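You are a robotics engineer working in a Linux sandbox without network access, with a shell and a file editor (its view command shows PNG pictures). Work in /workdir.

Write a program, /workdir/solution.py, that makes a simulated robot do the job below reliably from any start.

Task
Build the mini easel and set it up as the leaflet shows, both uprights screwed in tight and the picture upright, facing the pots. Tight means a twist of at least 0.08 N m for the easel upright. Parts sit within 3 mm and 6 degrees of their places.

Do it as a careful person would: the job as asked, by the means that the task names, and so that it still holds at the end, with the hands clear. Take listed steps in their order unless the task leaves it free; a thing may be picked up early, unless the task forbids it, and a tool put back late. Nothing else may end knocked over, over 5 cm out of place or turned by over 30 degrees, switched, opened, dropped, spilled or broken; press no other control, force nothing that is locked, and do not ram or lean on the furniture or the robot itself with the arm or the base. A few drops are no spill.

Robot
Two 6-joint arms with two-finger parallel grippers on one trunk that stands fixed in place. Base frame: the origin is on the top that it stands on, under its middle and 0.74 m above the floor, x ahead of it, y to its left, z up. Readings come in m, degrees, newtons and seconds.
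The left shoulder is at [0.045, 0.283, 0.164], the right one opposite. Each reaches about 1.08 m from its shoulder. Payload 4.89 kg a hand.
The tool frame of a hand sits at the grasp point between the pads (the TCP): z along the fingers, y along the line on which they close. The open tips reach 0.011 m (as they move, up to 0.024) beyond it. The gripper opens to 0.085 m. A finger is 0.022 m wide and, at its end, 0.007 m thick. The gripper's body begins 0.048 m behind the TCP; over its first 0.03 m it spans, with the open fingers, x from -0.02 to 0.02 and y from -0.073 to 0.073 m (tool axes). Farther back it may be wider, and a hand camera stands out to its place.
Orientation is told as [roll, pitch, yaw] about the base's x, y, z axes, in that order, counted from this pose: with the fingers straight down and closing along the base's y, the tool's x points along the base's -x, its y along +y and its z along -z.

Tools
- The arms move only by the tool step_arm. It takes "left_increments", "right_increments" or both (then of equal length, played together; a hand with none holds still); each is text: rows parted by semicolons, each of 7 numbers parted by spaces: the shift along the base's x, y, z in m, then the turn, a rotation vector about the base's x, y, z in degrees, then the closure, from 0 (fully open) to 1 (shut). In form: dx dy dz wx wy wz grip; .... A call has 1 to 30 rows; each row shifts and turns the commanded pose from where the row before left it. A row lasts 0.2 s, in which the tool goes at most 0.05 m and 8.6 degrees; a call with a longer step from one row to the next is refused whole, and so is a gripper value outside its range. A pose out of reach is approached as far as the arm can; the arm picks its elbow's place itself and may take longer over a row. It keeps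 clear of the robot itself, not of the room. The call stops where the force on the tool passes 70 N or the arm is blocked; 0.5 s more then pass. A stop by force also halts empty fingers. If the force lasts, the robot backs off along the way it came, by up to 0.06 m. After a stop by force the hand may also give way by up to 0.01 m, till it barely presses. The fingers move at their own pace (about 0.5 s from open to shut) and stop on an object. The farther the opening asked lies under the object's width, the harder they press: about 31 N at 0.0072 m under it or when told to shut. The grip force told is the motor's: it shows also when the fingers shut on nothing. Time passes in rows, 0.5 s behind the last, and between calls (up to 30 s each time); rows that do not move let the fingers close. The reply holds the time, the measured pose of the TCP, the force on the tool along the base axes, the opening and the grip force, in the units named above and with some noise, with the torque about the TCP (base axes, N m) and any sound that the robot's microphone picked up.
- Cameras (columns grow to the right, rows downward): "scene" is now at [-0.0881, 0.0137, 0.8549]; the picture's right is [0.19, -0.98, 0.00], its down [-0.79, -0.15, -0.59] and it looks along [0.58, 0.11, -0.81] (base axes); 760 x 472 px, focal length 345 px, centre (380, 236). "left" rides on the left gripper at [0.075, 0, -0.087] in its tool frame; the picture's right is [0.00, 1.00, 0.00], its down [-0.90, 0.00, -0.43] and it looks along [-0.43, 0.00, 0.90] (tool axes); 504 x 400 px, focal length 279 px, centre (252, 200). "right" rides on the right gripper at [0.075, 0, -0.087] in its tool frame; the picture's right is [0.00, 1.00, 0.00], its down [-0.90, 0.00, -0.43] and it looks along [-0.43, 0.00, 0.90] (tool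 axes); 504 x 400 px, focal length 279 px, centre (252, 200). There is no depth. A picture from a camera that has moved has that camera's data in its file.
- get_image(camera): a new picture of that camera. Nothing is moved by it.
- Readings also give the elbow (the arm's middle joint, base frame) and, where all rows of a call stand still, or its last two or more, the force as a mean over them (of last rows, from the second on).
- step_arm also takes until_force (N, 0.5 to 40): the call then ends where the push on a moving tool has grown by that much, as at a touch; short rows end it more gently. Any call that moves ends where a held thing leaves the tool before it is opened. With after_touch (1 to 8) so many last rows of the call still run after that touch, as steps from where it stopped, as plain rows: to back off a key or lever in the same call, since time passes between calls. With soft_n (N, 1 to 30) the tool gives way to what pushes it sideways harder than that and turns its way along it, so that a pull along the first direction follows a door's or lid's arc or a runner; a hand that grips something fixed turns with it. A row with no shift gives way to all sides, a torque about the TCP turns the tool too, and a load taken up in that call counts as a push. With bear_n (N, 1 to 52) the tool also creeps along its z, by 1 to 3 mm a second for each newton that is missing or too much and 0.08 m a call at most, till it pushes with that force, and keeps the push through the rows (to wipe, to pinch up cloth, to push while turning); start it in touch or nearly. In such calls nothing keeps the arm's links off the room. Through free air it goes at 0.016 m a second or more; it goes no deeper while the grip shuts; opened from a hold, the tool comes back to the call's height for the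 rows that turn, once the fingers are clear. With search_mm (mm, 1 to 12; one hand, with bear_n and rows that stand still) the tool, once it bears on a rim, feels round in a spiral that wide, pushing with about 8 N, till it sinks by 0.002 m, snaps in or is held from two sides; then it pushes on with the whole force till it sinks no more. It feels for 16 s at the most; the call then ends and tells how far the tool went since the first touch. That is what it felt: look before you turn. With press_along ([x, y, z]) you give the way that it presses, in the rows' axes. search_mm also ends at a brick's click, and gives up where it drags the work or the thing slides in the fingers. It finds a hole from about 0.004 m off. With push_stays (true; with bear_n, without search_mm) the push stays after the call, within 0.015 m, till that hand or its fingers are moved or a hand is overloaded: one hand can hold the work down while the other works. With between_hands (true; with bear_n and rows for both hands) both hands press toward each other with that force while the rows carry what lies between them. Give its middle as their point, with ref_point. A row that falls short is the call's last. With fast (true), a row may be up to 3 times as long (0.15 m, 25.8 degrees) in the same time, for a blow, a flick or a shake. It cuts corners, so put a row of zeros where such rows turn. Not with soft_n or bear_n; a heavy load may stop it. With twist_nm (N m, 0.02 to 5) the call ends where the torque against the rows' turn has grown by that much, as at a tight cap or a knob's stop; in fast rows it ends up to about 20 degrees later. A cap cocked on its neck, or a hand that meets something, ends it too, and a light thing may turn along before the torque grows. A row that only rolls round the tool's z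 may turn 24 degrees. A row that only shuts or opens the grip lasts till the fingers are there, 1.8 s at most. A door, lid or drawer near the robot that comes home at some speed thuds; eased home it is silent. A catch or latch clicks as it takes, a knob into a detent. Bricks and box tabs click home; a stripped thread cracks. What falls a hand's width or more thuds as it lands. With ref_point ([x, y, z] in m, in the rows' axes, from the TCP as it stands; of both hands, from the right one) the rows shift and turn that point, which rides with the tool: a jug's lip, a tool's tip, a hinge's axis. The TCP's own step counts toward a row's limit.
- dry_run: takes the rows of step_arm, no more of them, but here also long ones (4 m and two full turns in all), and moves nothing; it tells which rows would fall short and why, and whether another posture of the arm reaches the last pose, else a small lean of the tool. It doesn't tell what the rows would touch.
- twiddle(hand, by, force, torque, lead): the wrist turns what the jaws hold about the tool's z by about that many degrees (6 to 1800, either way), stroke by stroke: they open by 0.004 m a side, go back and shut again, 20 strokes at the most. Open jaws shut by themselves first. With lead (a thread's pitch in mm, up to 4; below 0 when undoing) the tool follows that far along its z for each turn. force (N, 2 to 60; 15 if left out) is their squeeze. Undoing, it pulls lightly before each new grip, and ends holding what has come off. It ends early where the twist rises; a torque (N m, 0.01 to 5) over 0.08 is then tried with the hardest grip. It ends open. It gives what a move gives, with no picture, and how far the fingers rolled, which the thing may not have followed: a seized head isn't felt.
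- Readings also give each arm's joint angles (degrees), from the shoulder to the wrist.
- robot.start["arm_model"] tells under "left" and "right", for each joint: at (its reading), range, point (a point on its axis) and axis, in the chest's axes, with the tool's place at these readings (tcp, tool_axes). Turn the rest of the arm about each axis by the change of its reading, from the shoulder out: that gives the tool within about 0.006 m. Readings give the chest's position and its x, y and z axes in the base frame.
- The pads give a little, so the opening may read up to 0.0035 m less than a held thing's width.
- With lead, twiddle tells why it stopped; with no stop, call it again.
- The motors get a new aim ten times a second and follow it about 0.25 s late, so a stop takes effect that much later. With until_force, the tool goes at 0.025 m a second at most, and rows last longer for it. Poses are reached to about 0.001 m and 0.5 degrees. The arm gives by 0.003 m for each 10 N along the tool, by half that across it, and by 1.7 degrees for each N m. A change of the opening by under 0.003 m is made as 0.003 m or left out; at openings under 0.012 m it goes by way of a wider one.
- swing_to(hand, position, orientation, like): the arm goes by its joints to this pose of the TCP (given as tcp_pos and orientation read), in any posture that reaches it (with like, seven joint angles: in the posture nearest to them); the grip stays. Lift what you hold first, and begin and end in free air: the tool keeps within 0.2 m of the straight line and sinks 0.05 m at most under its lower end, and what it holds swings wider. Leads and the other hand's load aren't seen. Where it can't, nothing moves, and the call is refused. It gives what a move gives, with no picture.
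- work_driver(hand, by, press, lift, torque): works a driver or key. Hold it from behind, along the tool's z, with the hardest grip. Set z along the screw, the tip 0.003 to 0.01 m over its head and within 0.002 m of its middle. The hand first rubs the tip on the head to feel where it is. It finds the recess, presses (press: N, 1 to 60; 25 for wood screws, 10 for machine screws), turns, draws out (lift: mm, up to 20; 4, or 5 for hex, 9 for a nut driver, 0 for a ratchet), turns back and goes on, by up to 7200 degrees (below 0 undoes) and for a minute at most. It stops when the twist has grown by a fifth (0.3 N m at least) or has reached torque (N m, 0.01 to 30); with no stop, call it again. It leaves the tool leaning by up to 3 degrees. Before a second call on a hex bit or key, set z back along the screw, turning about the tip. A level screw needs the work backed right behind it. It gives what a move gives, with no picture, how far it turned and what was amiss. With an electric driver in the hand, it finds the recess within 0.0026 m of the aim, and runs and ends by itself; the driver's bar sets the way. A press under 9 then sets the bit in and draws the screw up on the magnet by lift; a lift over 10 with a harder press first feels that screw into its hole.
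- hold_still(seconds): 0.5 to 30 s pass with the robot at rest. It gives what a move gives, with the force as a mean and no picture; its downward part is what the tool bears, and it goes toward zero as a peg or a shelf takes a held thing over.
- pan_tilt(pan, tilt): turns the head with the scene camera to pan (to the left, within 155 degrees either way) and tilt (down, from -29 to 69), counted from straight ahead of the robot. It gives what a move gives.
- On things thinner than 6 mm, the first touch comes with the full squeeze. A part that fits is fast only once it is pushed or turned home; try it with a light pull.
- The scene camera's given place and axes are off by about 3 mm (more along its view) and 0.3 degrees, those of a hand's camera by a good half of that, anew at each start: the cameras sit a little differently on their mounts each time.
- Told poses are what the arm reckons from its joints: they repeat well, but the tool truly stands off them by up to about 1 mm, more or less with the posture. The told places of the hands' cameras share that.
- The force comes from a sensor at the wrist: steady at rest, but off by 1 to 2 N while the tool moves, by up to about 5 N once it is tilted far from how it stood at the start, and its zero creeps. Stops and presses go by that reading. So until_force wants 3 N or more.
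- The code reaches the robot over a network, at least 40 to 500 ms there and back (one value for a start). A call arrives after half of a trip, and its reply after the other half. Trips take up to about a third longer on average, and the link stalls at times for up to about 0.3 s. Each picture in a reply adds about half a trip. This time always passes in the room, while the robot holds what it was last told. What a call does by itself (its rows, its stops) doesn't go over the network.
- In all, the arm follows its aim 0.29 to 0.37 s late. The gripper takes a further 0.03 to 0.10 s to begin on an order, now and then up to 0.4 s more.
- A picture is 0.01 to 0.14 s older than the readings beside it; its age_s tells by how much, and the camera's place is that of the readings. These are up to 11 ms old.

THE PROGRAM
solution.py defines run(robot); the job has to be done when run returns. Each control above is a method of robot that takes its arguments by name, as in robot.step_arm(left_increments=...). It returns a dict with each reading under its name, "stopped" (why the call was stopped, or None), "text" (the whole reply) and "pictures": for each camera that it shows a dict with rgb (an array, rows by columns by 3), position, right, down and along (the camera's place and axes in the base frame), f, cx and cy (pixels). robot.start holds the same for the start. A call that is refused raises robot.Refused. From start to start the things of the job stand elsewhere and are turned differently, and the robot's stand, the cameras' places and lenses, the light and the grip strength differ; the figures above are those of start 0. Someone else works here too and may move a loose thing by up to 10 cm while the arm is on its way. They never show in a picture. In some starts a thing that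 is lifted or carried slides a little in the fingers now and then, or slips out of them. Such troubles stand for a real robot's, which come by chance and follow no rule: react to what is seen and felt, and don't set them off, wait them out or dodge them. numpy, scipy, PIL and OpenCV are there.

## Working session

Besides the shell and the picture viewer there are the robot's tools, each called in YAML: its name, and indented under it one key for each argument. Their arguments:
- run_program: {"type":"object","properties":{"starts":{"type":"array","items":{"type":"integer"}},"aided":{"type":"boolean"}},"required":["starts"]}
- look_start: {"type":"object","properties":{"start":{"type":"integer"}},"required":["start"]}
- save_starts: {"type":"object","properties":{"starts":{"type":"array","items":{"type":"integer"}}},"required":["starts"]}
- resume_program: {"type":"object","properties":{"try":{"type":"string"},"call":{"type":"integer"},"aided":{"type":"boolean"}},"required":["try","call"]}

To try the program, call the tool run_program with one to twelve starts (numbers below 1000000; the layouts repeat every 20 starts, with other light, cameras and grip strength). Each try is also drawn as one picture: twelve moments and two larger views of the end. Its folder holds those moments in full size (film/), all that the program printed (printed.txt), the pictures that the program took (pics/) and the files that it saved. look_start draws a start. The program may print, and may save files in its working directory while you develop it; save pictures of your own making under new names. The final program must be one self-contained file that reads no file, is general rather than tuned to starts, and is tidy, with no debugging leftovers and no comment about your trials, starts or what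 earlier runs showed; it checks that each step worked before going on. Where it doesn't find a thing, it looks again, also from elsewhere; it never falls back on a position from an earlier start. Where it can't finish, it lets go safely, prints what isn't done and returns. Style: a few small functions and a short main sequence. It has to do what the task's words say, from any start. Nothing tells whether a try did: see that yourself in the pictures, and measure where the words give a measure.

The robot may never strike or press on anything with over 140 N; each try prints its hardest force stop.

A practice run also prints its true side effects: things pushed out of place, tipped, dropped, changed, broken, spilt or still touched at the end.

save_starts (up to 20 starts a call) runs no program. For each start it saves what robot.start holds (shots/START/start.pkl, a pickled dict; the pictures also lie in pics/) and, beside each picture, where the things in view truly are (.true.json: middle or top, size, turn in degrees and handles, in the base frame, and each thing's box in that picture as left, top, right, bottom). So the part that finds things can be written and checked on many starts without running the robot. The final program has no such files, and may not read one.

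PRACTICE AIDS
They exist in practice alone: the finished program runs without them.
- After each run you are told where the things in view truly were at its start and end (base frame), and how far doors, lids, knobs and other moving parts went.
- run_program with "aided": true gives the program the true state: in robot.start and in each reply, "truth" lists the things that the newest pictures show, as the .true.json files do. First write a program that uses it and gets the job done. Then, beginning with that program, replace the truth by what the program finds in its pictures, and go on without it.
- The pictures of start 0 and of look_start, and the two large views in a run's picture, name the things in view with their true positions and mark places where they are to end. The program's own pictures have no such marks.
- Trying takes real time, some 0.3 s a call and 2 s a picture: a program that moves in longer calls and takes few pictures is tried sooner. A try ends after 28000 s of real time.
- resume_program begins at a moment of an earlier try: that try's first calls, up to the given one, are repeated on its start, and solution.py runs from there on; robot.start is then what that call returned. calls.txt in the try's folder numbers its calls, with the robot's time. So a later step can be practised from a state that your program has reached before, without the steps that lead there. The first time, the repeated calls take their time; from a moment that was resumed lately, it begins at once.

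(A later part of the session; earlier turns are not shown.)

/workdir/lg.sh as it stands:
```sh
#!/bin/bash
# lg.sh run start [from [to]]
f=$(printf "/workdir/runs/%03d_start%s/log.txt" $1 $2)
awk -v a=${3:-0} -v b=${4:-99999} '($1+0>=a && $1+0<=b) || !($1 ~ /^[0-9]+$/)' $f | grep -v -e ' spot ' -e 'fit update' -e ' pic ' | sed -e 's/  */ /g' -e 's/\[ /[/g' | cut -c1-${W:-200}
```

run_program:
  starts: [40,46,52,53,54,55,56,57,58,59]
  aided: true

```text
start 40: the program ran to its end; ended at 1177 s after 424 calls; force stops 0; side effects: none; picture: runs/027_start40/film.png
truly, at the start (base frame, m): easel base middle [0.508, 0.068, 0.013], turned -1.0 degrees; spacer collar middle [0.568, -0.069, 0.018], turned 71.0 degrees; spacer collar middle [0.506, -0.41, 0.012], turned 162.0 degrees; canvas ledge middle [0.506, -0.183, 0.035], turned 177.0 degrees; posy study canvas middle [0.432, 0.369, 0.074], turned 96.0 degrees; canvas clamp middle [0.606, 0.249, 0.015], turned -1.0 degrees; arched crest rail middle [0.574, 0.381, 0.037], turned -174.0 degrees; rinsing beaker middle [0.51, 0.458, 0.037], turned 96.0 degrees; paint tub middle [0.319, 0.494, 0.023], turned -36.0 degrees; easel upright middle [0.5, -0.297, 0.025], turned 87.0 degrees; easel upright middle [0.503, -0.249, 0.025], turned 87.0 degrees; upright rest board middle [0.505, -0.196, 0.013], turned 87.0 degrees
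truly, at the end (base frame, m): easel base middle [0.508, 0.07, 0.013], turned -1.0 degrees; spacer collar middle [0.564, 0.115, 0.038], turned -129.0 degrees; spacer collar middle [0.454, 0.115, 0.038], turned 72.0 degrees; canvas ledge middle [0.51, 0.105, 0.066], turned -1.0 degrees; posy study canvas middle [0.509, 0.096, 0.137], turned 0.0 degrees; canvas clamp middle [0.509, 0.104, 0.204], turned -1.0 degrees; arched crest rail middle [0.509, 0.115, 0.252], turned 179.0 degrees; rinsing beaker middle [0.433, 0.031, 0.044], turned 126.0 degrees; paint tub middle [0.583, 0.028, 0.039], turned 173.0 degrees; easel upright middle [0.454, 0.116, 0.134], turned 126.0 degrees; easel upright middle [0.564, 0.114, 0.134], turned 147.0 degrees; upright rest board middle [0.506, -0.195, 0.013], turned 87.0 degrees; canvas rest board middle [0.539, 0.381, 0.013], turned 96.0 degrees; mini easel leaflet middle [0.199, 0.142, 0.133], turned 95.0 degrees
install: the collar 1 slipped out of the fingers
install: the clamp slipped out of the fingers
The easel is built.
calls 424 time 1177.3 cpu 137

start 46: the program ran to its end; ended at 1420 s after 493 calls; force stops 0; side effects: te crest was dropped, not set down; te clamp was dropped, not set down; te ledge was dropped, not set down; picture: runs/027_start46/film.png
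truly, at the start (base frame, m): easel base middle [0.444, -0.048, 0.013], turned 92.0 degrees; spacer collar middle [0.409, -0.498, 0.012], turned -92.0 degrees; spacer collar middle [0.579, -0.011, 0.012], turned 6.0 degrees; canvas ledge middle [0.465, -0.327, 0.035], turned -180.0 degrees; posy study canvas middle [0.378, 0.256, 0.074], turned 88.0 degrees; canvas clamp middle [0.524, 0.131, 0.02], turned -176.0 degrees; arched crest rail middle [0.521, 0.248, 0.037], turned 178.0 degrees; rinsing beaker middle [0.435, 0.328, 0.037], turned -1.0 degrees; paint tub middle [0.235, 0.319, 0.023], turned -4.0 degrees; easel upright middle [0.466, -0.441, 0.025], turned 90.0 degrees; easel upright middle [0.466, -0.393, 0.025], turned 90.0 degrees; canvas rest board middle [0.486, 0.252, 0.013], turned 88.0 degrees; upright rest board middle [0.465, -0.34, 0.013], turned 90.0 degrees; mini easel leaflet middle [0.175, -0.075, 0.133], turned 93.0 degrees
truly, at the end (base frame, m): easel base middle [0.441, -0.047, 0.013], turned 91.0 degrees; spacer collar middle [0.398, -0.104, 0.038], turned -126.0 degrees; spacer collar middle [0.395, 0.007, 0.038], turned 139.0 degrees; canvas ledge middle [0.405, -0.048, 0.066], turned 92.0 degrees; posy study canvas middle [0.416, -0.048, 0.137], turned 92.0 degrees; canvas clamp middle [0.407, -0.048, 0.204], turned 92.0 degrees; arched crest rail middle [0.396, -0.049, 0.252], turned 92.0 degrees; rinsing beaker middle [0.484, -0.12, 0.044], turned 179.0 degrees; paint tub middle [0.48, 0.029, 0.039], turned 15.0 degrees; easel upright middle [0.398, -0.103, 0.134], turned 103.0 degrees; easel upright middle [0.395, 0.007, 0.134], turned 117.0 degrees; canvas rest board middle [0.486, 0.252, 0.013], turned 88.0 degrees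; upright rest board middle [0.465, -0.34, 0.013], turned 90.0 degrees; mini easel leaflet middle [0.171, -0.074, 0.133], turned 93.0 degrees
install: the ledge slipped out of the fingers
install: the clamp slipped out of the fingers
install: no grasp of the clamp has room
install: the crest slipped out of the fingers
install: the tub slipped out of the fingers
The easel is built.
calls 493 time 1419.5 cpu 263

start 52: the program ran to its end; ended at 1172 s after 408 calls; force stops 0; side effects: none; picture: runs/027_start52/film.png
truly, at the start (base frame, m): easel base middle [0.454, -0.053, 0.013], turned 91.0 degrees; spacer collar middle [0.636, -0.237, 0.021], turned -92.0 degrees; spacer collar middle [0.486, -0.503, 0.012], turned 156.0 degrees; canvas ledge middle [0.515, -0.327, 0.035], turned -180.0 degrees; posy study canvas middle [0.388, 0.249, 0.074], turned 90.0 degrees; canvas clamp middle [0.532, 0.163, 0.023], turned 0.0 degrees; arched crest rail middle [0.531, 0.247, 0.037], turned -180.0 degrees; rinsing beaker middle [0.5, 0.335, 0.037], turned -75.0 degrees; paint tub middle [0.634, 0.329, 0.032], turned 42.0 degrees; easel upright middle [0.516, -0.441, 0.025], turned 90.0 degrees; easel upright middle [0.516, -0.393, 0.025], turned 90.0 degrees; canvas rest board middle [0.496, 0.249, 0.013], turned 90.0 degrees; upright rest board middle [0.515, -0.34, 0.013], turned 90.0 degrees; mini easel leaflet middle [0.191, -0.064, 0.133], turned 84.0 degrees
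truly, at the end (base frame, m): easel base middle [0.452, -0.051, 0.013], turned 91.0 degrees; spacer collar middle [0.407, 0.004, 0.038], turned 83.0 degrees; spacer collar middle [0.408, -0.107, 0.038], turned -158.0 degrees; canvas ledge middle [0.416, -0.051, 0.066], turned 90.0 degrees; posy study canvas middle [0.25, 0.41, 0.009], turned 88.0 degrees; canvas clamp middle [0.532, 0.163, 0.023], turned 0.0 degrees; arched crest rail middle [0.531, 0.247, 0.037], turned -180.0 degrees; rinsing beaker middle [0.5, 0.335, 0.037], turned -75.0 degrees; paint tub middle [0.634, 0.329, 0.032], turned 42.0 degrees; easel upright middle [0.407, -0.107, 0.134], turned 90.0 degrees; easel upright middle [0.406, 0.003, 0.134], turned 115.0 degrees; canvas rest board middle [0.496, 0.25, 0.013], turned 90.0 degrees; upright rest board middle [0.515, -0.339, 0.013], turned 90.0 degrees; mini easel leaflet middle [0.189, -0.063, 0.133], turned 85.0 degrees
install: the collar 1 slipped out of the fingers
install: the collar 2 slipped out of the fingers
install: the canvas slipped out of the fingers
install: no grasp of the canvas has room
install: no grasp of the canvas has room
install: no grasp of the canvas has room
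install: no grasp of the canvas has room
install: no grasp of the canvas has room
install: no grasp of the canvas has room
install: no grasp of the canvas has room
install: no grasp of the canvas has room
install: no grasp of the canvas has room
Gave up, because no grasp of the canvas has room. Not in place: canvas, clamp, crest, beaker, tub.
calls 408 time 1172.3 cpu 179

start 53: the program ran to its end; ended at 1332 s after 513 calls; force stops 0; side effects: none; picture: runs/027_start53/film.png
truly, at the start (base frame, m): easel base middle [0.452, 0.034, 0.013], turned -99.0 degrees; spacer collar middle [0.621, 0.02, 0.012], turned 158.0 degrees; spacer collar middle [0.386, -0.207, 0.021], turned 76.0 degrees; canvas ledge middle [0.524, -0.283, 0.035], turned -169.0 degrees; posy study canvas middle [0.383, 0.313, 0.074], turned 94.0 degrees; canvas clamp middle [0.516, 0.505, 0.009], turned -77.0 degrees; arched crest rail middle [0.526, 0.32, 0.037], turned -176.0 degrees; rinsing beaker middle [0.447, 0.385, 0.037], turned -88.0 degrees; paint tub middle [0.592, 0.096, 0.023], turned -120.0 degrees; easel upright middle [0.546, -0.395, 0.025], turned 101.0 degrees; easel upright middle [0.537, -0.348, 0.025], turned 101.0 degrees; canvas rest board middle [0.491, 0.321, 0.013], turned 94.0 degrees; upright rest board middle [0.526, -0.296, 0.013], turned 101.0 degrees; mini easel leaflet middle [0.209, -0.061, 0.133], turned 98.0 degrees
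truly, at the end (base frame, m): easel base middle [0.456, 0.034, 0.013], turned -99.0 degrees; spacer collar middle [0.491, -0.027, 0.038], turned 43.0 degrees; canvas ledge middle [0.491, 0.029, 0.066], turned -99.0 degrees; posy study canvas middle [0.482, 0.032, 0.137], turned -99.0 degrees; canvas clamp middle [0.488, 0.03, 0.204], turned -99.0 degrees; arched crest rail middle [0.402, 0.152, 0.042], turned 122.0 degrees; rinsing beaker middle [0.447, 0.385, 0.037], turned -88.0 degrees; paint tub middle [0.592, 0.096, 0.023], turned -120.0 degrees; easel upright middle [0.492, -0.027, 0.134], turned 89.0 degrees; easel upright middle [0.508, 0.082, 0.134], turned 124.0 degrees; upright rest board middle [0.526, -0.295, 0.013], turned 101.0 degrees; canvas rest board middle [0.491, 0.321, 0.013], turned 94.0 degrees
install: the collar 2 slipped out of the fingers
install: the crest slipped out of the fingers
install: the crest is not where it was
install: the crest is not where it was
install: the crest is not where it was
install: the crest is not where it was
install: the crest slipped out of the fingers
install: the crest is not where it was
install: the crest is not where it was
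install: the crest is not where it was
install: the crest is not where it was
Gave up, because the crest is not where it was. Not in place: crest, beaker, tub.
calls 513 time 1331.8 cpu 272

start 54: the program ran to its end; ended at 1419 s after 498 calls; force stops 0; side effects: none; picture: runs/027_start54/film.png
truly, at the start (base frame, m): easel base middle [0.453, -0.05, 0.013], turned -87.0 degrees; spacer collar middle [0.53, -0.511, 0.012], turned -86.0 degrees; spacer collar middle [0.64, -0.141, 0.012], turned 104.0 degrees; canvas ledge middle [0.515, -0.327, 0.035], turned 180.0 degrees; posy study canvas middle [0.389, 0.213, 0.074], turned 95.0 degrees; canvas clamp middle [0.599, -0.001, 0.006], turned 71.0 degrees; arched crest rail middle [0.531, 0.223, 0.037], turned -175.0 degrees; rinsing beaker middle [0.469, 0.301, 0.037], turned 95.0 degrees; paint tub middle [0.654, 0.404, 0.023], turned 4.0 degrees; easel upright middle [0.515, -0.442, 0.025], turned 90.0 degrees; easel upright middle [0.515, -0.394, 0.025], turned 90.0 degrees; upright rest board middle [0.515, -0.34, 0.013], turned 90.0 degrees; canvas rest board middle [0.496, 0.223, 0.013], turned 95.0 degrees; mini easel leaflet middle [0.199, -0.043, 0.133], turned 88.0 degrees
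truly, at the end (base frame, m): easel base middle [0.454, -0.048, 0.013], turned -88.0 degrees; spacer collar middle [0.498, 0.009, 0.038], turned -156.0 degrees; canvas ledge middle [0.49, -0.046, 0.066], turned -88.0 degrees; posy study canvas middle [0.479, -0.047, 0.137], turned -88.0 degrees; canvas clamp middle [0.486, -0.046, 0.204], turned -88.0 degrees; arched crest rail middle [0.499, -0.047, 0.252], turned 91.0 degrees; rinsing beaker middle [0.411, 0.026, 0.044], turned 138.0 degrees; paint tub middle [0.416, -0.125, 0.039], turned -18.0 degrees; easel upright middle [0.497, 0.009, 0.134], turned 115.0 degrees; easel upright middle [0.5, -0.101, 0.134], turned 101.0 degrees; upright rest board middle [0.515, -0.34, 0.013], turned 90.0 degrees; canvas rest board middle [0.496, 0.223, 0.013], turned 95.0 degrees
install: the crest slipped out of the fingers
install: no grasp of the crest has room
install: no grasp of the crest has room
install: no grasp of the crest has room
install: the beaker slipped out of the fingers
install: the tub slipped out of the fingers
The easel is built.
calls 498 time 1418.8 cpu 174

start 55: the program ran to its end; ended at 1239 s after 431 calls; force stops 0; side effects: none; picture: runs/027_start55/film.png
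truly, at the start (base frame, m): easel base middle [0.454, 0.06, 0.013], turned -86.0 degrees; spacer collar middle [0.592, 0.035, 0.012], turned 118.0 degrees; spacer collar middle [0.378, -0.146, 0.021], turned -172.0 degrees; canvas ledge middle [0.456, -0.227, 0.035], turned 174.0 degrees; posy study canvas middle [0.353, 0.335, 0.074], turned 91.0 degrees; canvas clamp middle [0.497, 0.251, 0.023], turned 1.0 degrees; arched crest rail middle [0.496, 0.334, 0.037], turned -179.0 degrees; rinsing beaker middle [0.407, 0.411, 0.037], turned 100.0 degrees; paint tub middle [0.573, 0.521, 0.023], turned -164.0 degrees; easel upright middle [0.445, -0.341, 0.025], turned 84.0 degrees; easel upright middle [0.449, -0.293, 0.025], turned 84.0 degrees; mini easel leaflet middle [0.17, 0.077, 0.133], turned 92.0 degrees; upright rest board middle [0.454, -0.24, 0.013], turned 84.0 degrees; canvas rest board middle [0.461, 0.337, 0.013], turned 91.0 degrees
truly, at the end (base frame, m): easel base middle [0.456, 0.061, 0.013], turned -87.0 degrees; spacer collar middle [0.504, 0.008, 0.038], turned 26.0 degrees; canvas ledge middle [0.492, 0.063, 0.066], turned -87.0 degrees; posy study canvas middle [0.483, 0.062, 0.137], turned -87.0 degrees; canvas clamp middle [0.49, 0.062, 0.204], turned -87.0 degrees; arched crest rail middle [0.501, 0.063, 0.252], turned 93.0 degrees; rinsing beaker middle [0.412, 0.133, 0.044], turned 72.0 degrees; paint tub middle [0.573, 0.521, 0.023], turned -164.0 degrees; easel upright middle [0.498, 0.118, 0.134], turned 120.0 degrees; easel upright middle [0.504, 0.008, 0.134], turned 121.0 degrees; mini easel leaflet middle [0.168, 0.075, 0.133], turned 92.0 degrees; upright rest board middle [0.454, -0.24, 0.013], turned 84.0 degrees
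install: the collar 1 slipped out of the fingers
install: the ledge slipped out of the fingers
install: the clamp slipped out of the fingers
install: the left arm cannot get a view of the tub
install: the left arm cannot get a view of the tub
install: the left arm cannot get a view of the tub
install: the left arm cannot get a view of the tub
install: the left arm cannot get a view of the tub
install: the left arm cannot get a view of the tub
install: the left arm cannot get a view of the tub
install: the left arm cannot get a view of the tub
install: the left arm cannot get a view of the tub
install: the left arm cannot get a view of the tub
Gave up, because the left arm cannot get a view of the tub. Not in place: tub.
calls 431 time 1238.1 cpu 169

start 56: the program ran to its end; ended at 1764 s after 614 calls; force stops 0; side effects: te tub on the floor; picture: runs/027_start56/film.png
truly, at the start (base frame, m): easel base middle [0.492, 0.041, 0.013], turned 89.0 degrees; spacer collar middle [0.633, -0.035, 0.012], turned -95.0 degrees; spacer collar middle [0.397, -0.127, 0.021], turned -133.0 degrees; canvas ledge middle [0.488, -0.227, 0.035], turned -177.0 degrees; posy study canvas middle [0.377, 0.327, 0.074], turned 95.0 degrees; canvas clamp middle [0.653, 0.178, 0.01], turned 98.0 degrees; arched crest rail middle [0.519, 0.336, 0.037], turned -175.0 degrees; rinsing beaker middle [0.513, 0.429, 0.037], turned -152.0 degrees; paint tub middle [0.591, 0.514, 0.022], turned -178.0 degrees; easel upright middle [0.495, -0.341, 0.025], turned 93.0 degrees; easel upright middle [0.492, -0.293, 0.025], turned 93.0 degrees; upright rest board middle [0.489, -0.24, 0.013], turned 93.0 degrees; canvas rest board middle [0.484, 0.336, 0.013],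 turned 95.0 degrees; mini easel leaflet middle [0.191, 0.096, 0.133], turned 85.0 degrees
truly, at the end (base frame, m): easel base middle [0.486, 0.041, 0.013], turned 89.0 degrees; spacer collar middle [0.44, -0.013, 0.038], turned -114.0 degrees; spacer collar middle [0.443, 0.096, 0.038], turned -121.0 degrees; canvas ledge middle [0.45, 0.041, 0.066], turned 88.0 degrees; posy study canvas middle [0.46, 0.042, 0.137], turned 89.0 degrees; canvas clamp middle [0.453, 0.041, 0.204], turned 89.0 degrees; arched crest rail middle [0.441, 0.041, 0.252], turned 89.0 degrees; rinsing beaker middle [0.525, -0.035, 0.044], turned 45.0 degrees; easel upright middle [0.44, -0.013, 0.134], turned 123.0 degrees; easel upright middle [0.443, 0.097, 0.134], turned 125.0 degrees; canvas rest board middle [0.484, 0.336, 0.013], turned 95.0 degrees; upright rest board middle [0.489, -0.24, 0.013], turned 93.0 degrees
install: the upright 1 has moved
install: the collar 1 slipped out of the fingers
install: the collar 2 slipped out of the fingers
install: the collar 2 slipped out of the fingers
install: the clamp slipped out of the fingers
install: the tub slipped out of the fingers
install: a move was refused: row 1 steps farther than a row can; nothing moved
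install: a move was refused: row 1 steps farther than a row can; nothing moved
install: a move was refused: row 1 steps farther than a row can; nothing moved
install: a move was refused: row 1 steps farther than a row can; nothing moved
install: a move was refused: row 1 steps farther than a row can; nothing moved
install: a move was refused: row 1 steps farther than a row can; nothing moved
install: a move was refused: row 1 steps farther than a row can; nothing moved
install: a move was refused: row 1 steps farther than a row can; nothing moved
install: a move was refused: row 1 steps farther than a row can; nothing moved
Gave up, because a move was refused: row 1 steps farther than a row can; nothing moved. Not in place: tub.
calls 614 time 1764.2 cpu 362

start 57: the program ran to its end; ended at 2024 s after 638 calls; force stops 0; side effects: te tub on the floor; picture: runs/027_start57/film.png
truly, at the start (base frame, m): easel base middle [0.488, 0.014, 0.013], turned 89.0 degrees; spacer collar middle [0.634, -0.098, 0.012], turned -63.0 degrees; spacer collar middle [0.502, -0.471, 0.012], turned 105.0 degrees; canvas ledge middle [0.515, -0.277, 0.035], turned 180.0 degrees; posy study canvas middle [0.389, 0.294, 0.074], turned 84.0 degrees; canvas clamp middle [0.644, 0.16, 0.011], turned -110.0 degrees; arched crest rail middle [0.531, 0.277, 0.037], turned 174.0 degrees; rinsing beaker middle [0.51, 0.358, 0.037], turned 8.0 degrees; paint tub middle [0.589, 0.417, 0.027], turned -159.0 degrees; easel upright middle [0.515, -0.392, 0.025], turned 90.0 degrees; easel upright middle [0.515, -0.344, 0.025], turned 90.0 degrees; upright rest board middle [0.515, -0.29, 0.013], turned 90.0 degrees; canvas rest board middle [0.497, 0.283, 0.013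], turned 84.0 degrees
truly, at the end (base frame, m): easel base middle [0.483, 0.015, 0.013], turned 88.0 degrees; spacer collar middle [0.44, 0.072, 0.038], turned -78.0 degrees; spacer collar middle [0.435, -0.038, 0.038], turned 101.0 degrees; canvas ledge middle [0.447, 0.018, 0.066], turned 88.0 degrees; posy study canvas middle [0.455, 0.016, 0.137], turned 87.0 degrees; canvas clamp middle [0.449, 0.016, 0.204], turned 87.0 degrees; arched crest rail middle [0.438, 0.017, 0.252], turned -92.0 degrees; rinsing beaker middle [0.519, -0.062, 0.044], turned 162.0 degrees; easel upright middle [0.435, -0.038, 0.134], turned 117.0 degrees; easel upright middle [0.44, 0.072, 0.134], turned 117.0 degrees; upright rest board middle [0.515, -0.29, 0.013], turned 90.0 degrees; canvas rest board middle [0.497, 0.283, 0.013], turned 84.0 degrees
install: the collar 2 slipped out of the fingers
install: the ledge slipped out of the fingers
install: no grasp of the clamp has room
install: no grasp of the clamp has room
install: the crest slipped out of the fingers
install: the crest has moved
install: the beaker slipped out of the fingers
install: the tub slipped out of the fingers
install: the left arm did not get there (None)
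install: the left arm cannot get a view of the tub
install: the left arm cannot get a view of the tub
install: the left arm did not get there (None)
install: the left arm did not get there (None)
install: the left arm did not get there (None)
install: the left arm did not get there (None)
install: the left arm cannot get a view of the tub
install: the left arm cannot get a view of the tub
Gave up, because the left arm cannot get a view of the tub. Not in place: tub.
calls 638 time 2023.0 cpu 352

start 58: the program ran to its end; ended at 577 s after 210 calls; force stops 0; side effects: none; picture: runs/027_start58/film.png
truly, at the start (base frame, m): easel base middle [0.475, -0.111, 0.013], turned 33.0 degrees; spacer collar middle [0.676, -0.157, 0.012], turned -144.0 degrees; spacer collar middle [0.364, -0.288, 0.021], turned 43.0 degrees; canvas ledge middle [0.493, -0.376, 0.035], turned -179.0 degrees; posy study canvas middle [0.42, 0.193, 0.074], turned 91.0 degrees; canvas clamp middle [0.644, 0.08, 0.016], turned -163.0 degrees; arched crest rail middle [0.563, 0.192, 0.037], turned -179.0 degrees; rinsing beaker middle [0.477, 0.262, 0.037], turned 74.0 degrees; paint tub middle [0.456, 0.409, 0.023], turned 20.0 degrees; easel upright middle [0.495, -0.491, 0.025], turned 91.0 degrees; easel upright middle [0.495, -0.443, 0.025], turned 91.0 degrees; upright rest board middle [0.493, -0.389, 0.013], turned 91.0 degrees; canvas rest board middle [0.528, 0.194, 0.013], turned 91.0 degrees
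truly, at the end (base frame, m): easel base middle [0.469, -0.104, 0.013], turned 33.0 degrees; spacer collar middle [0.676, -0.157, 0.012], turned -144.0 degrees; spacer collar middle [0.364, -0.288, 0.021], turned 43.0 degrees; canvas ledge middle [0.493, -0.376, 0.035], turned -179.0 degrees; posy study canvas middle [0.42, 0.193, 0.074], turned 91.0 degrees; canvas clamp middle [0.647, 0.074, 0.015], turned -169.0 degrees; arched crest rail middle [0.563, 0.192, 0.037], turned -179.0 degrees; rinsing beaker middle [0.477, 0.262, 0.037], turned 74.0 degrees; paint tub middle [0.456, 0.409, 0.023], turned 20.0 degrees; easel upright middle [0.398, -0.096, 0.134], turned 113.0 degrees; easel upright middle [0.534, 0.036, 0.008], turned -102.0 degrees; upright rest board middle [0.493, -0.389, 0.013], turned 91.0 degrees; canvas rest board middle [0.528, 0.194, 0.013], turned 91.0 degrees
install: the upright 2 slipped out of the fingers
install: no grasp of the upright 2 has room
install: no grasp of the upright 2 has room
install: no grasp of the upright 2 has room
install: no grasp of the upright 2 has room
install: no grasp of the upright 2 has room
install: no grasp of the upright 2 has room
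install: no grasp of the upright 2 has room
install: no grasp of the upright 2 has room
install: no grasp of the upright 2 has room
Gave up, because no grasp of the upright 2 has room. Not in place: upright 2, collar 1, collar 2, ledge, canvas, clamp, crest, beaker, tub.
calls 210 time 576.8 cpu 65

start 59: the program ran to its end; ended at 1467 s after 511 calls; force stops 0; side effects: none; picture: runs/027_start59/film.png
truly, at the start (base frame, m): easel base middle [0.503, 0.079, 0.013], turned 92.0 degrees; spacer collar middle [0.657, -0.058, 0.012], turned -138.0 degrees; spacer collar middle [0.377, -0.027, 0.012], turned 59.0 degrees; canvas ledge middle [0.53, -0.232, 0.035], turned 177.0 degrees; posy study canvas middle [0.39, 0.344, 0.074], turned 90.0 degrees; canvas clamp middle [0.534, 0.259, 0.023], turned 0.0 degrees; arched crest rail middle [0.533, 0.342, 0.037], turned -180.0 degrees; rinsing beaker middle [0.478, 0.425, 0.037], turned 90.0 degrees; paint tub middle [0.638, 0.137, 0.023], turned 38.0 degrees; easel upright middle [0.524, -0.346, 0.025], turned 87.0 degrees; easel upright middle [0.527, -0.299, 0.025], turned 87.0 degrees; canvas rest board middle [0.498, 0.345, 0.013], turned 90.0 degrees; upright rest board middle [0.529, -0.245, 0.013], turned 87.0 degrees; mini easel leaflet middle [0.213, 0.053, 0.133], turned 91.0 degrees
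truly, at the end (base frame, m): easel base middle [0.503, 0.078, 0.013], turned 89.0 degrees; spacer collar middle [0.458, 0.024, 0.038], turned -126.0 degrees; spacer collar middle [0.459, 0.133, 0.038], turned -158.0 degrees; canvas ledge middle [0.467, 0.078, 0.066], turned 89.0 degrees; posy study canvas middle [0.477, 0.077, 0.137], turned 89.0 degrees; canvas clamp middle [0.47, 0.079, 0.204], turned 89.0 degrees; arched crest rail middle [0.458, 0.078, 0.252], turned 89.0 degrees; rinsing beaker middle [0.543, 0.002, 0.044], turned -128.0 degrees; paint tub middle [0.546, 0.153, 0.039], turned -52.0 degrees; easel upright middle [0.457, 0.024, 0.134], turned 110.0 degrees; easel upright middle [0.459, 0.134, 0.134], turned -54.0 degrees; canvas rest board middle [0.498, 0.345, 0.013], turned 90.0 degrees; upright rest board middle [0.529, -0.245, 0.013], turned 87.0 degrees
install: the upright 2 slipped out of the fingers
install: the fingers missed the upright 2
install: the collar 1 slipped out of the fingers
install: the collar 2 slipped out of the fingers
install: the crest slipped out of the fingers
install: the beaker slipped out of the fingers
The easel is built.
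calls 511 time 1466.8 cpu 150
```

```bash
cd /workdir; tr() { N=$(grep "TROUBLE.*$3" runs/027_start$1/log.txt | sed -n "${2}p" | awk '{print $1}'); W=${6:-190} ./lg.sh 27 $1 $((N-$4)) $((N+$5)); }; echo 55; grep "tub" runs/027_start55/log.txt | grep -v " spot " | head -8 | cut -c1-170; tr 55 1 "get a view" 1 0 | tail -4; echo 56; tr 56 1 refused 8 0 | grep -v refine | tail -9; echo 52;  tr 52 1 "canvas slipped" 3 0
```

```text
55
  5    4.8   refine tub ['003_left', '004_right', '005_scene'] 0.54 1.37 (1.4 39.1 5.0) y-0.0 l0.0 mark 0.50 err [-571.6 -481.9    5.2]
  5    4.8   refine tub ['003_left', '004_right', '005_scene'] 0.14 0.98 (697.0 -490.8 5.0) y-0.0 l0.0 mark 0.50 err [  124.  -1011.8     5.2]
  5    4.8   refine tub ['003_left', '004_right', '005_scene'] 0.18 1.01 (680.0 -195.1 4.4) y-0.1 l0.0 mark 0.50 err [ 107.  -716.1    4.7]
  5    4.8   refine tub ['003_left', '004_right', '005_scene'] 0.24 1.01 (667.2 -175.9 27.7) y107.7 l93.3 mark 0.50 err [  99.9 -719.4    3.4]
  5    4.8   refine tub ['003_left', '004_right', '005_scene'] 0.52 1.35 (-18.2 54.3 27.9) y-42.7 l90.0 mark 0.50 err [-574.5 -483.     4.9]
  5    4.8   refine tub ['003_left', '004_right', '005_scene'] 0.22 1.05 (673.3 -487.7 28.6) y-11.9 l90.0 mark 0.50 err [  123.5 -1009.1     5.6]
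  5    4.8   refine tub ['003_left', '004_right', '005_scene'] 0.12 0.95 (400.3 -533.7 51.2) y-0.1 l180.0 mark 0.50 err [ -172.7 -1054.7     5. ]
  5    4.8   refine tub ['003_left', '004_right', '005_scene'] 0.04 0.87 (698.2 -476.5 51.5) y0.0 l180.0 mark 0.50 err [ 125.2 -997.5    5.3]
392 1194.6 fit measure_easel base ['390_left', '392_left'] 0.94 0.98 (456.7 60.1 -0.2) y-87.0 l0.0 moved [-0. 0. 0. -0. -0. -0.] err [0.7 -0.9 -0.2] 
392 1194.6 fit confirm beaker ['390_left', '392_left'] 0.98 0.97 (412.2 132.0 15.6) y-87.0 l0.3 moved [-0.6 -0.8 -0.3 0.2 0.1 0. ] err [0.3 -1.1 -0.9] 
392 1194.6 fit confirm beaker ['390_left', '392_left'] 0.98 0.97 (412.2 132.2 15.6) y-87.0 l0.5 moved [-0.1 0.1 0. 0.2 0.1 0. ] err [0.2 -1.1 -0.9] 
392 1194.6 TROUBLE the left arm cannot get a view of the tub
56
430 1210.8 step r _dropping<<genexpr><park 8 [541.2 -330.8 378.9] [0.2 12.3 0. ] F [0.1 0.6 -1.5] op 68.4 
431 1220.3 step l _dropping<<genexpr> 30 [-41.8 374.5 407.9] [0.7 39.4 -165.1] F [-1.9 2.4 0.4] op 0.0 
432 1223.8 step l _dropping<<genexpr> 14 [-93.5 392.3 77.3] [0.1 40. -179.8] F [-2.4 2.7 -0.2] op 0.0 
434 1229.5 step l _dropping<<genexpr> 24 [-3.9 262.4 148.3] [-0.1 40.3 -90.2] F [0.1 1.4 0.4] op 0.0 
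436 1235.2 step l _dropping<<genexpr> 30 [-52. 446.7 282.8] [-0.4 39.5 154.9] F [-2.3 1.6 0.5] op 0.0 left hand out of reach, approached as far as the arm can: row 23 (row 23: joint 1 at its
437 1235.2 REFUSED step_arm row 1 steps farther than a row can; nothing moved
437 1235.2 TROUBLE a move was refused: row 1 steps farther than a row can; nothing moved
52
268 810.1 step l _dropping<line<close_in<fetch 3 [388.4 260.5 183. ] [-0.4 -0.1 -89.8] F [0.4 -0.1 1.2] op 34.9 
269 813.5 step l _dropping<close_in<fetch 9 {'until_force': 7} [389. 261.1 134.8] [0. -0.2 -89.3] F [0.2 -0.2 0.7] op 34.9 
270 814.6 step l _dropping<fingers<take<close_in<fe 1 [388.9 261.1 135. ] [0. 0.2 -89.3] F [-0.1 -0.3 0.6] op 17.2 
271 816.5 step l _dropping<line<fetch 7 [388.4 260.8 204.8] [0.2 0.3 -89.3] F [0.6 0.1 -0.1] op 0.0 STOP stopped in row 7 (left hand): the held thing left the tool; 
271 816.5 TROUBLE the canvas slipped out of the fingers
```

```bash
cd /workdir && for s in 52 53 57 58; do echo "== $s"; grep -n "TROUBLE\|DROPPING" runs/027_start$s/log.txt | cut -d: -f2 | cut -c1-100 | head -9; done; grep "dislodge" runs/027_start58/log.txt | head -6 | cut -c1-200
```

```text
== 52
136  457.6 DROPPING collar 1 (507.0 -257.6 199.9) y-33.0 l0.3
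138  460.0 TROUBLE the collar 1 slipped out of the fingers
186  592.1 DROPPING collar 2 (389.1 -112.5 280.6) y0.7 l0.1
188  594.9 TROUBLE the collar 2 slipped out of the fingers
271  816.5 TROUBLE the canvas slipped out of the fingers
285  857.1 TROUBLE no grasp of the canvas has room
299  895.9 TROUBLE no grasp of the canvas has room
313  936.6 TROUBLE no grasp of the canvas has room
327  978.8 TROUBLE no grasp of the canvas has room
== 53
166  547.1 DROPPING collar 2 (373.3 -168.1 214.2) y-61.5 l0.3
168  549.5 TROUBLE the collar 2 slipped out of the fingers
300  883.0 TROUBLE the crest slipped out of the fingers
326  944.0 TROUBLE the crest is not where it was
347  992.2 TROUBLE the crest is not where it was
368 1040.9 TROUBLE the crest is not where it was
389 1089.8 TROUBLE the crest is not where it was
406 1127.3 DROPPING crest (414.4 154.5 248.1) y-54.4 l0.3
408 1129.7 TROUBLE the crest slipped out of the fingers
== 57
164  615.2 DROPPING collar 2 (545.5 28.3 173.7) y20.7 l0.2
166  618.7 TROUBLE the collar 2 slipped out of the fingers
215  786.8 DROPPING ledge (367.5 -150.3 232.9) y116.4 l0.1
217  790.2 TROUBLE the ledge slipped out of the fingers
296 1041.5 TROUBLE no grasp of the clamp has room
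310 1094.5 TROUBLE no grasp of the clamp has room
354 1219.9 DROPPING crest (586.1 85.9 247.1) y109.4 l0.1
356 1223.0 TROUBLE the crest slipped out of the fingers
376 1278.8 TROUBLE the crest has moved
== 58
100  326.6 DROPPING upright 2 (646.6 -37.2 132.2) y164.7 l15.0
102  329.4 TROUBLE the upright 2 slipped out of the fingers
116  368.6 TROUBLE no grasp of the upright 2 has room
126  386.2 TROUBLE no grasp of the upright 2 has room
136  407.5 TROUBLE no grasp of the upright 2 has room
146  431.6 TROUBLE no grasp of the upright 2 has room
156  453.9 TROUBLE no grasp of the upright 2 has room
167  481.0 TROUBLE no grasp of the upright 2 has room
177  504.5 TROUBLE no grasp of the upright 2 has room
113  358.1 step l _dropping<<genexpr><dislodge 29  [395.2  32.   98.3] [0.2 0.1 0.1] F [ 0.7  0.  -1.1] op 0.0 
114  362.4 step l _dropping<line<dislodge<fetch 17 {'until_force': 7} [394.8  31.8  27.9] [0.2 0.1 0.1] F [0.3 0.4 0. ] op 0.0 
115  366.3 step l _dropping<line<dislodge<fetch 15 {'until_force': 10} [457.   31.8  27.6] [-0.3 -0.3  0.1] F [-0.2  0.5 -1.3] op 0.0 
116  368.6 step l _dropping<line<dislodge<fetch 7  [451.4  32.   97.9] [-0.4 -0.3  0.1] F [ 0.8  0.6 -0.5] op 0.0 
```

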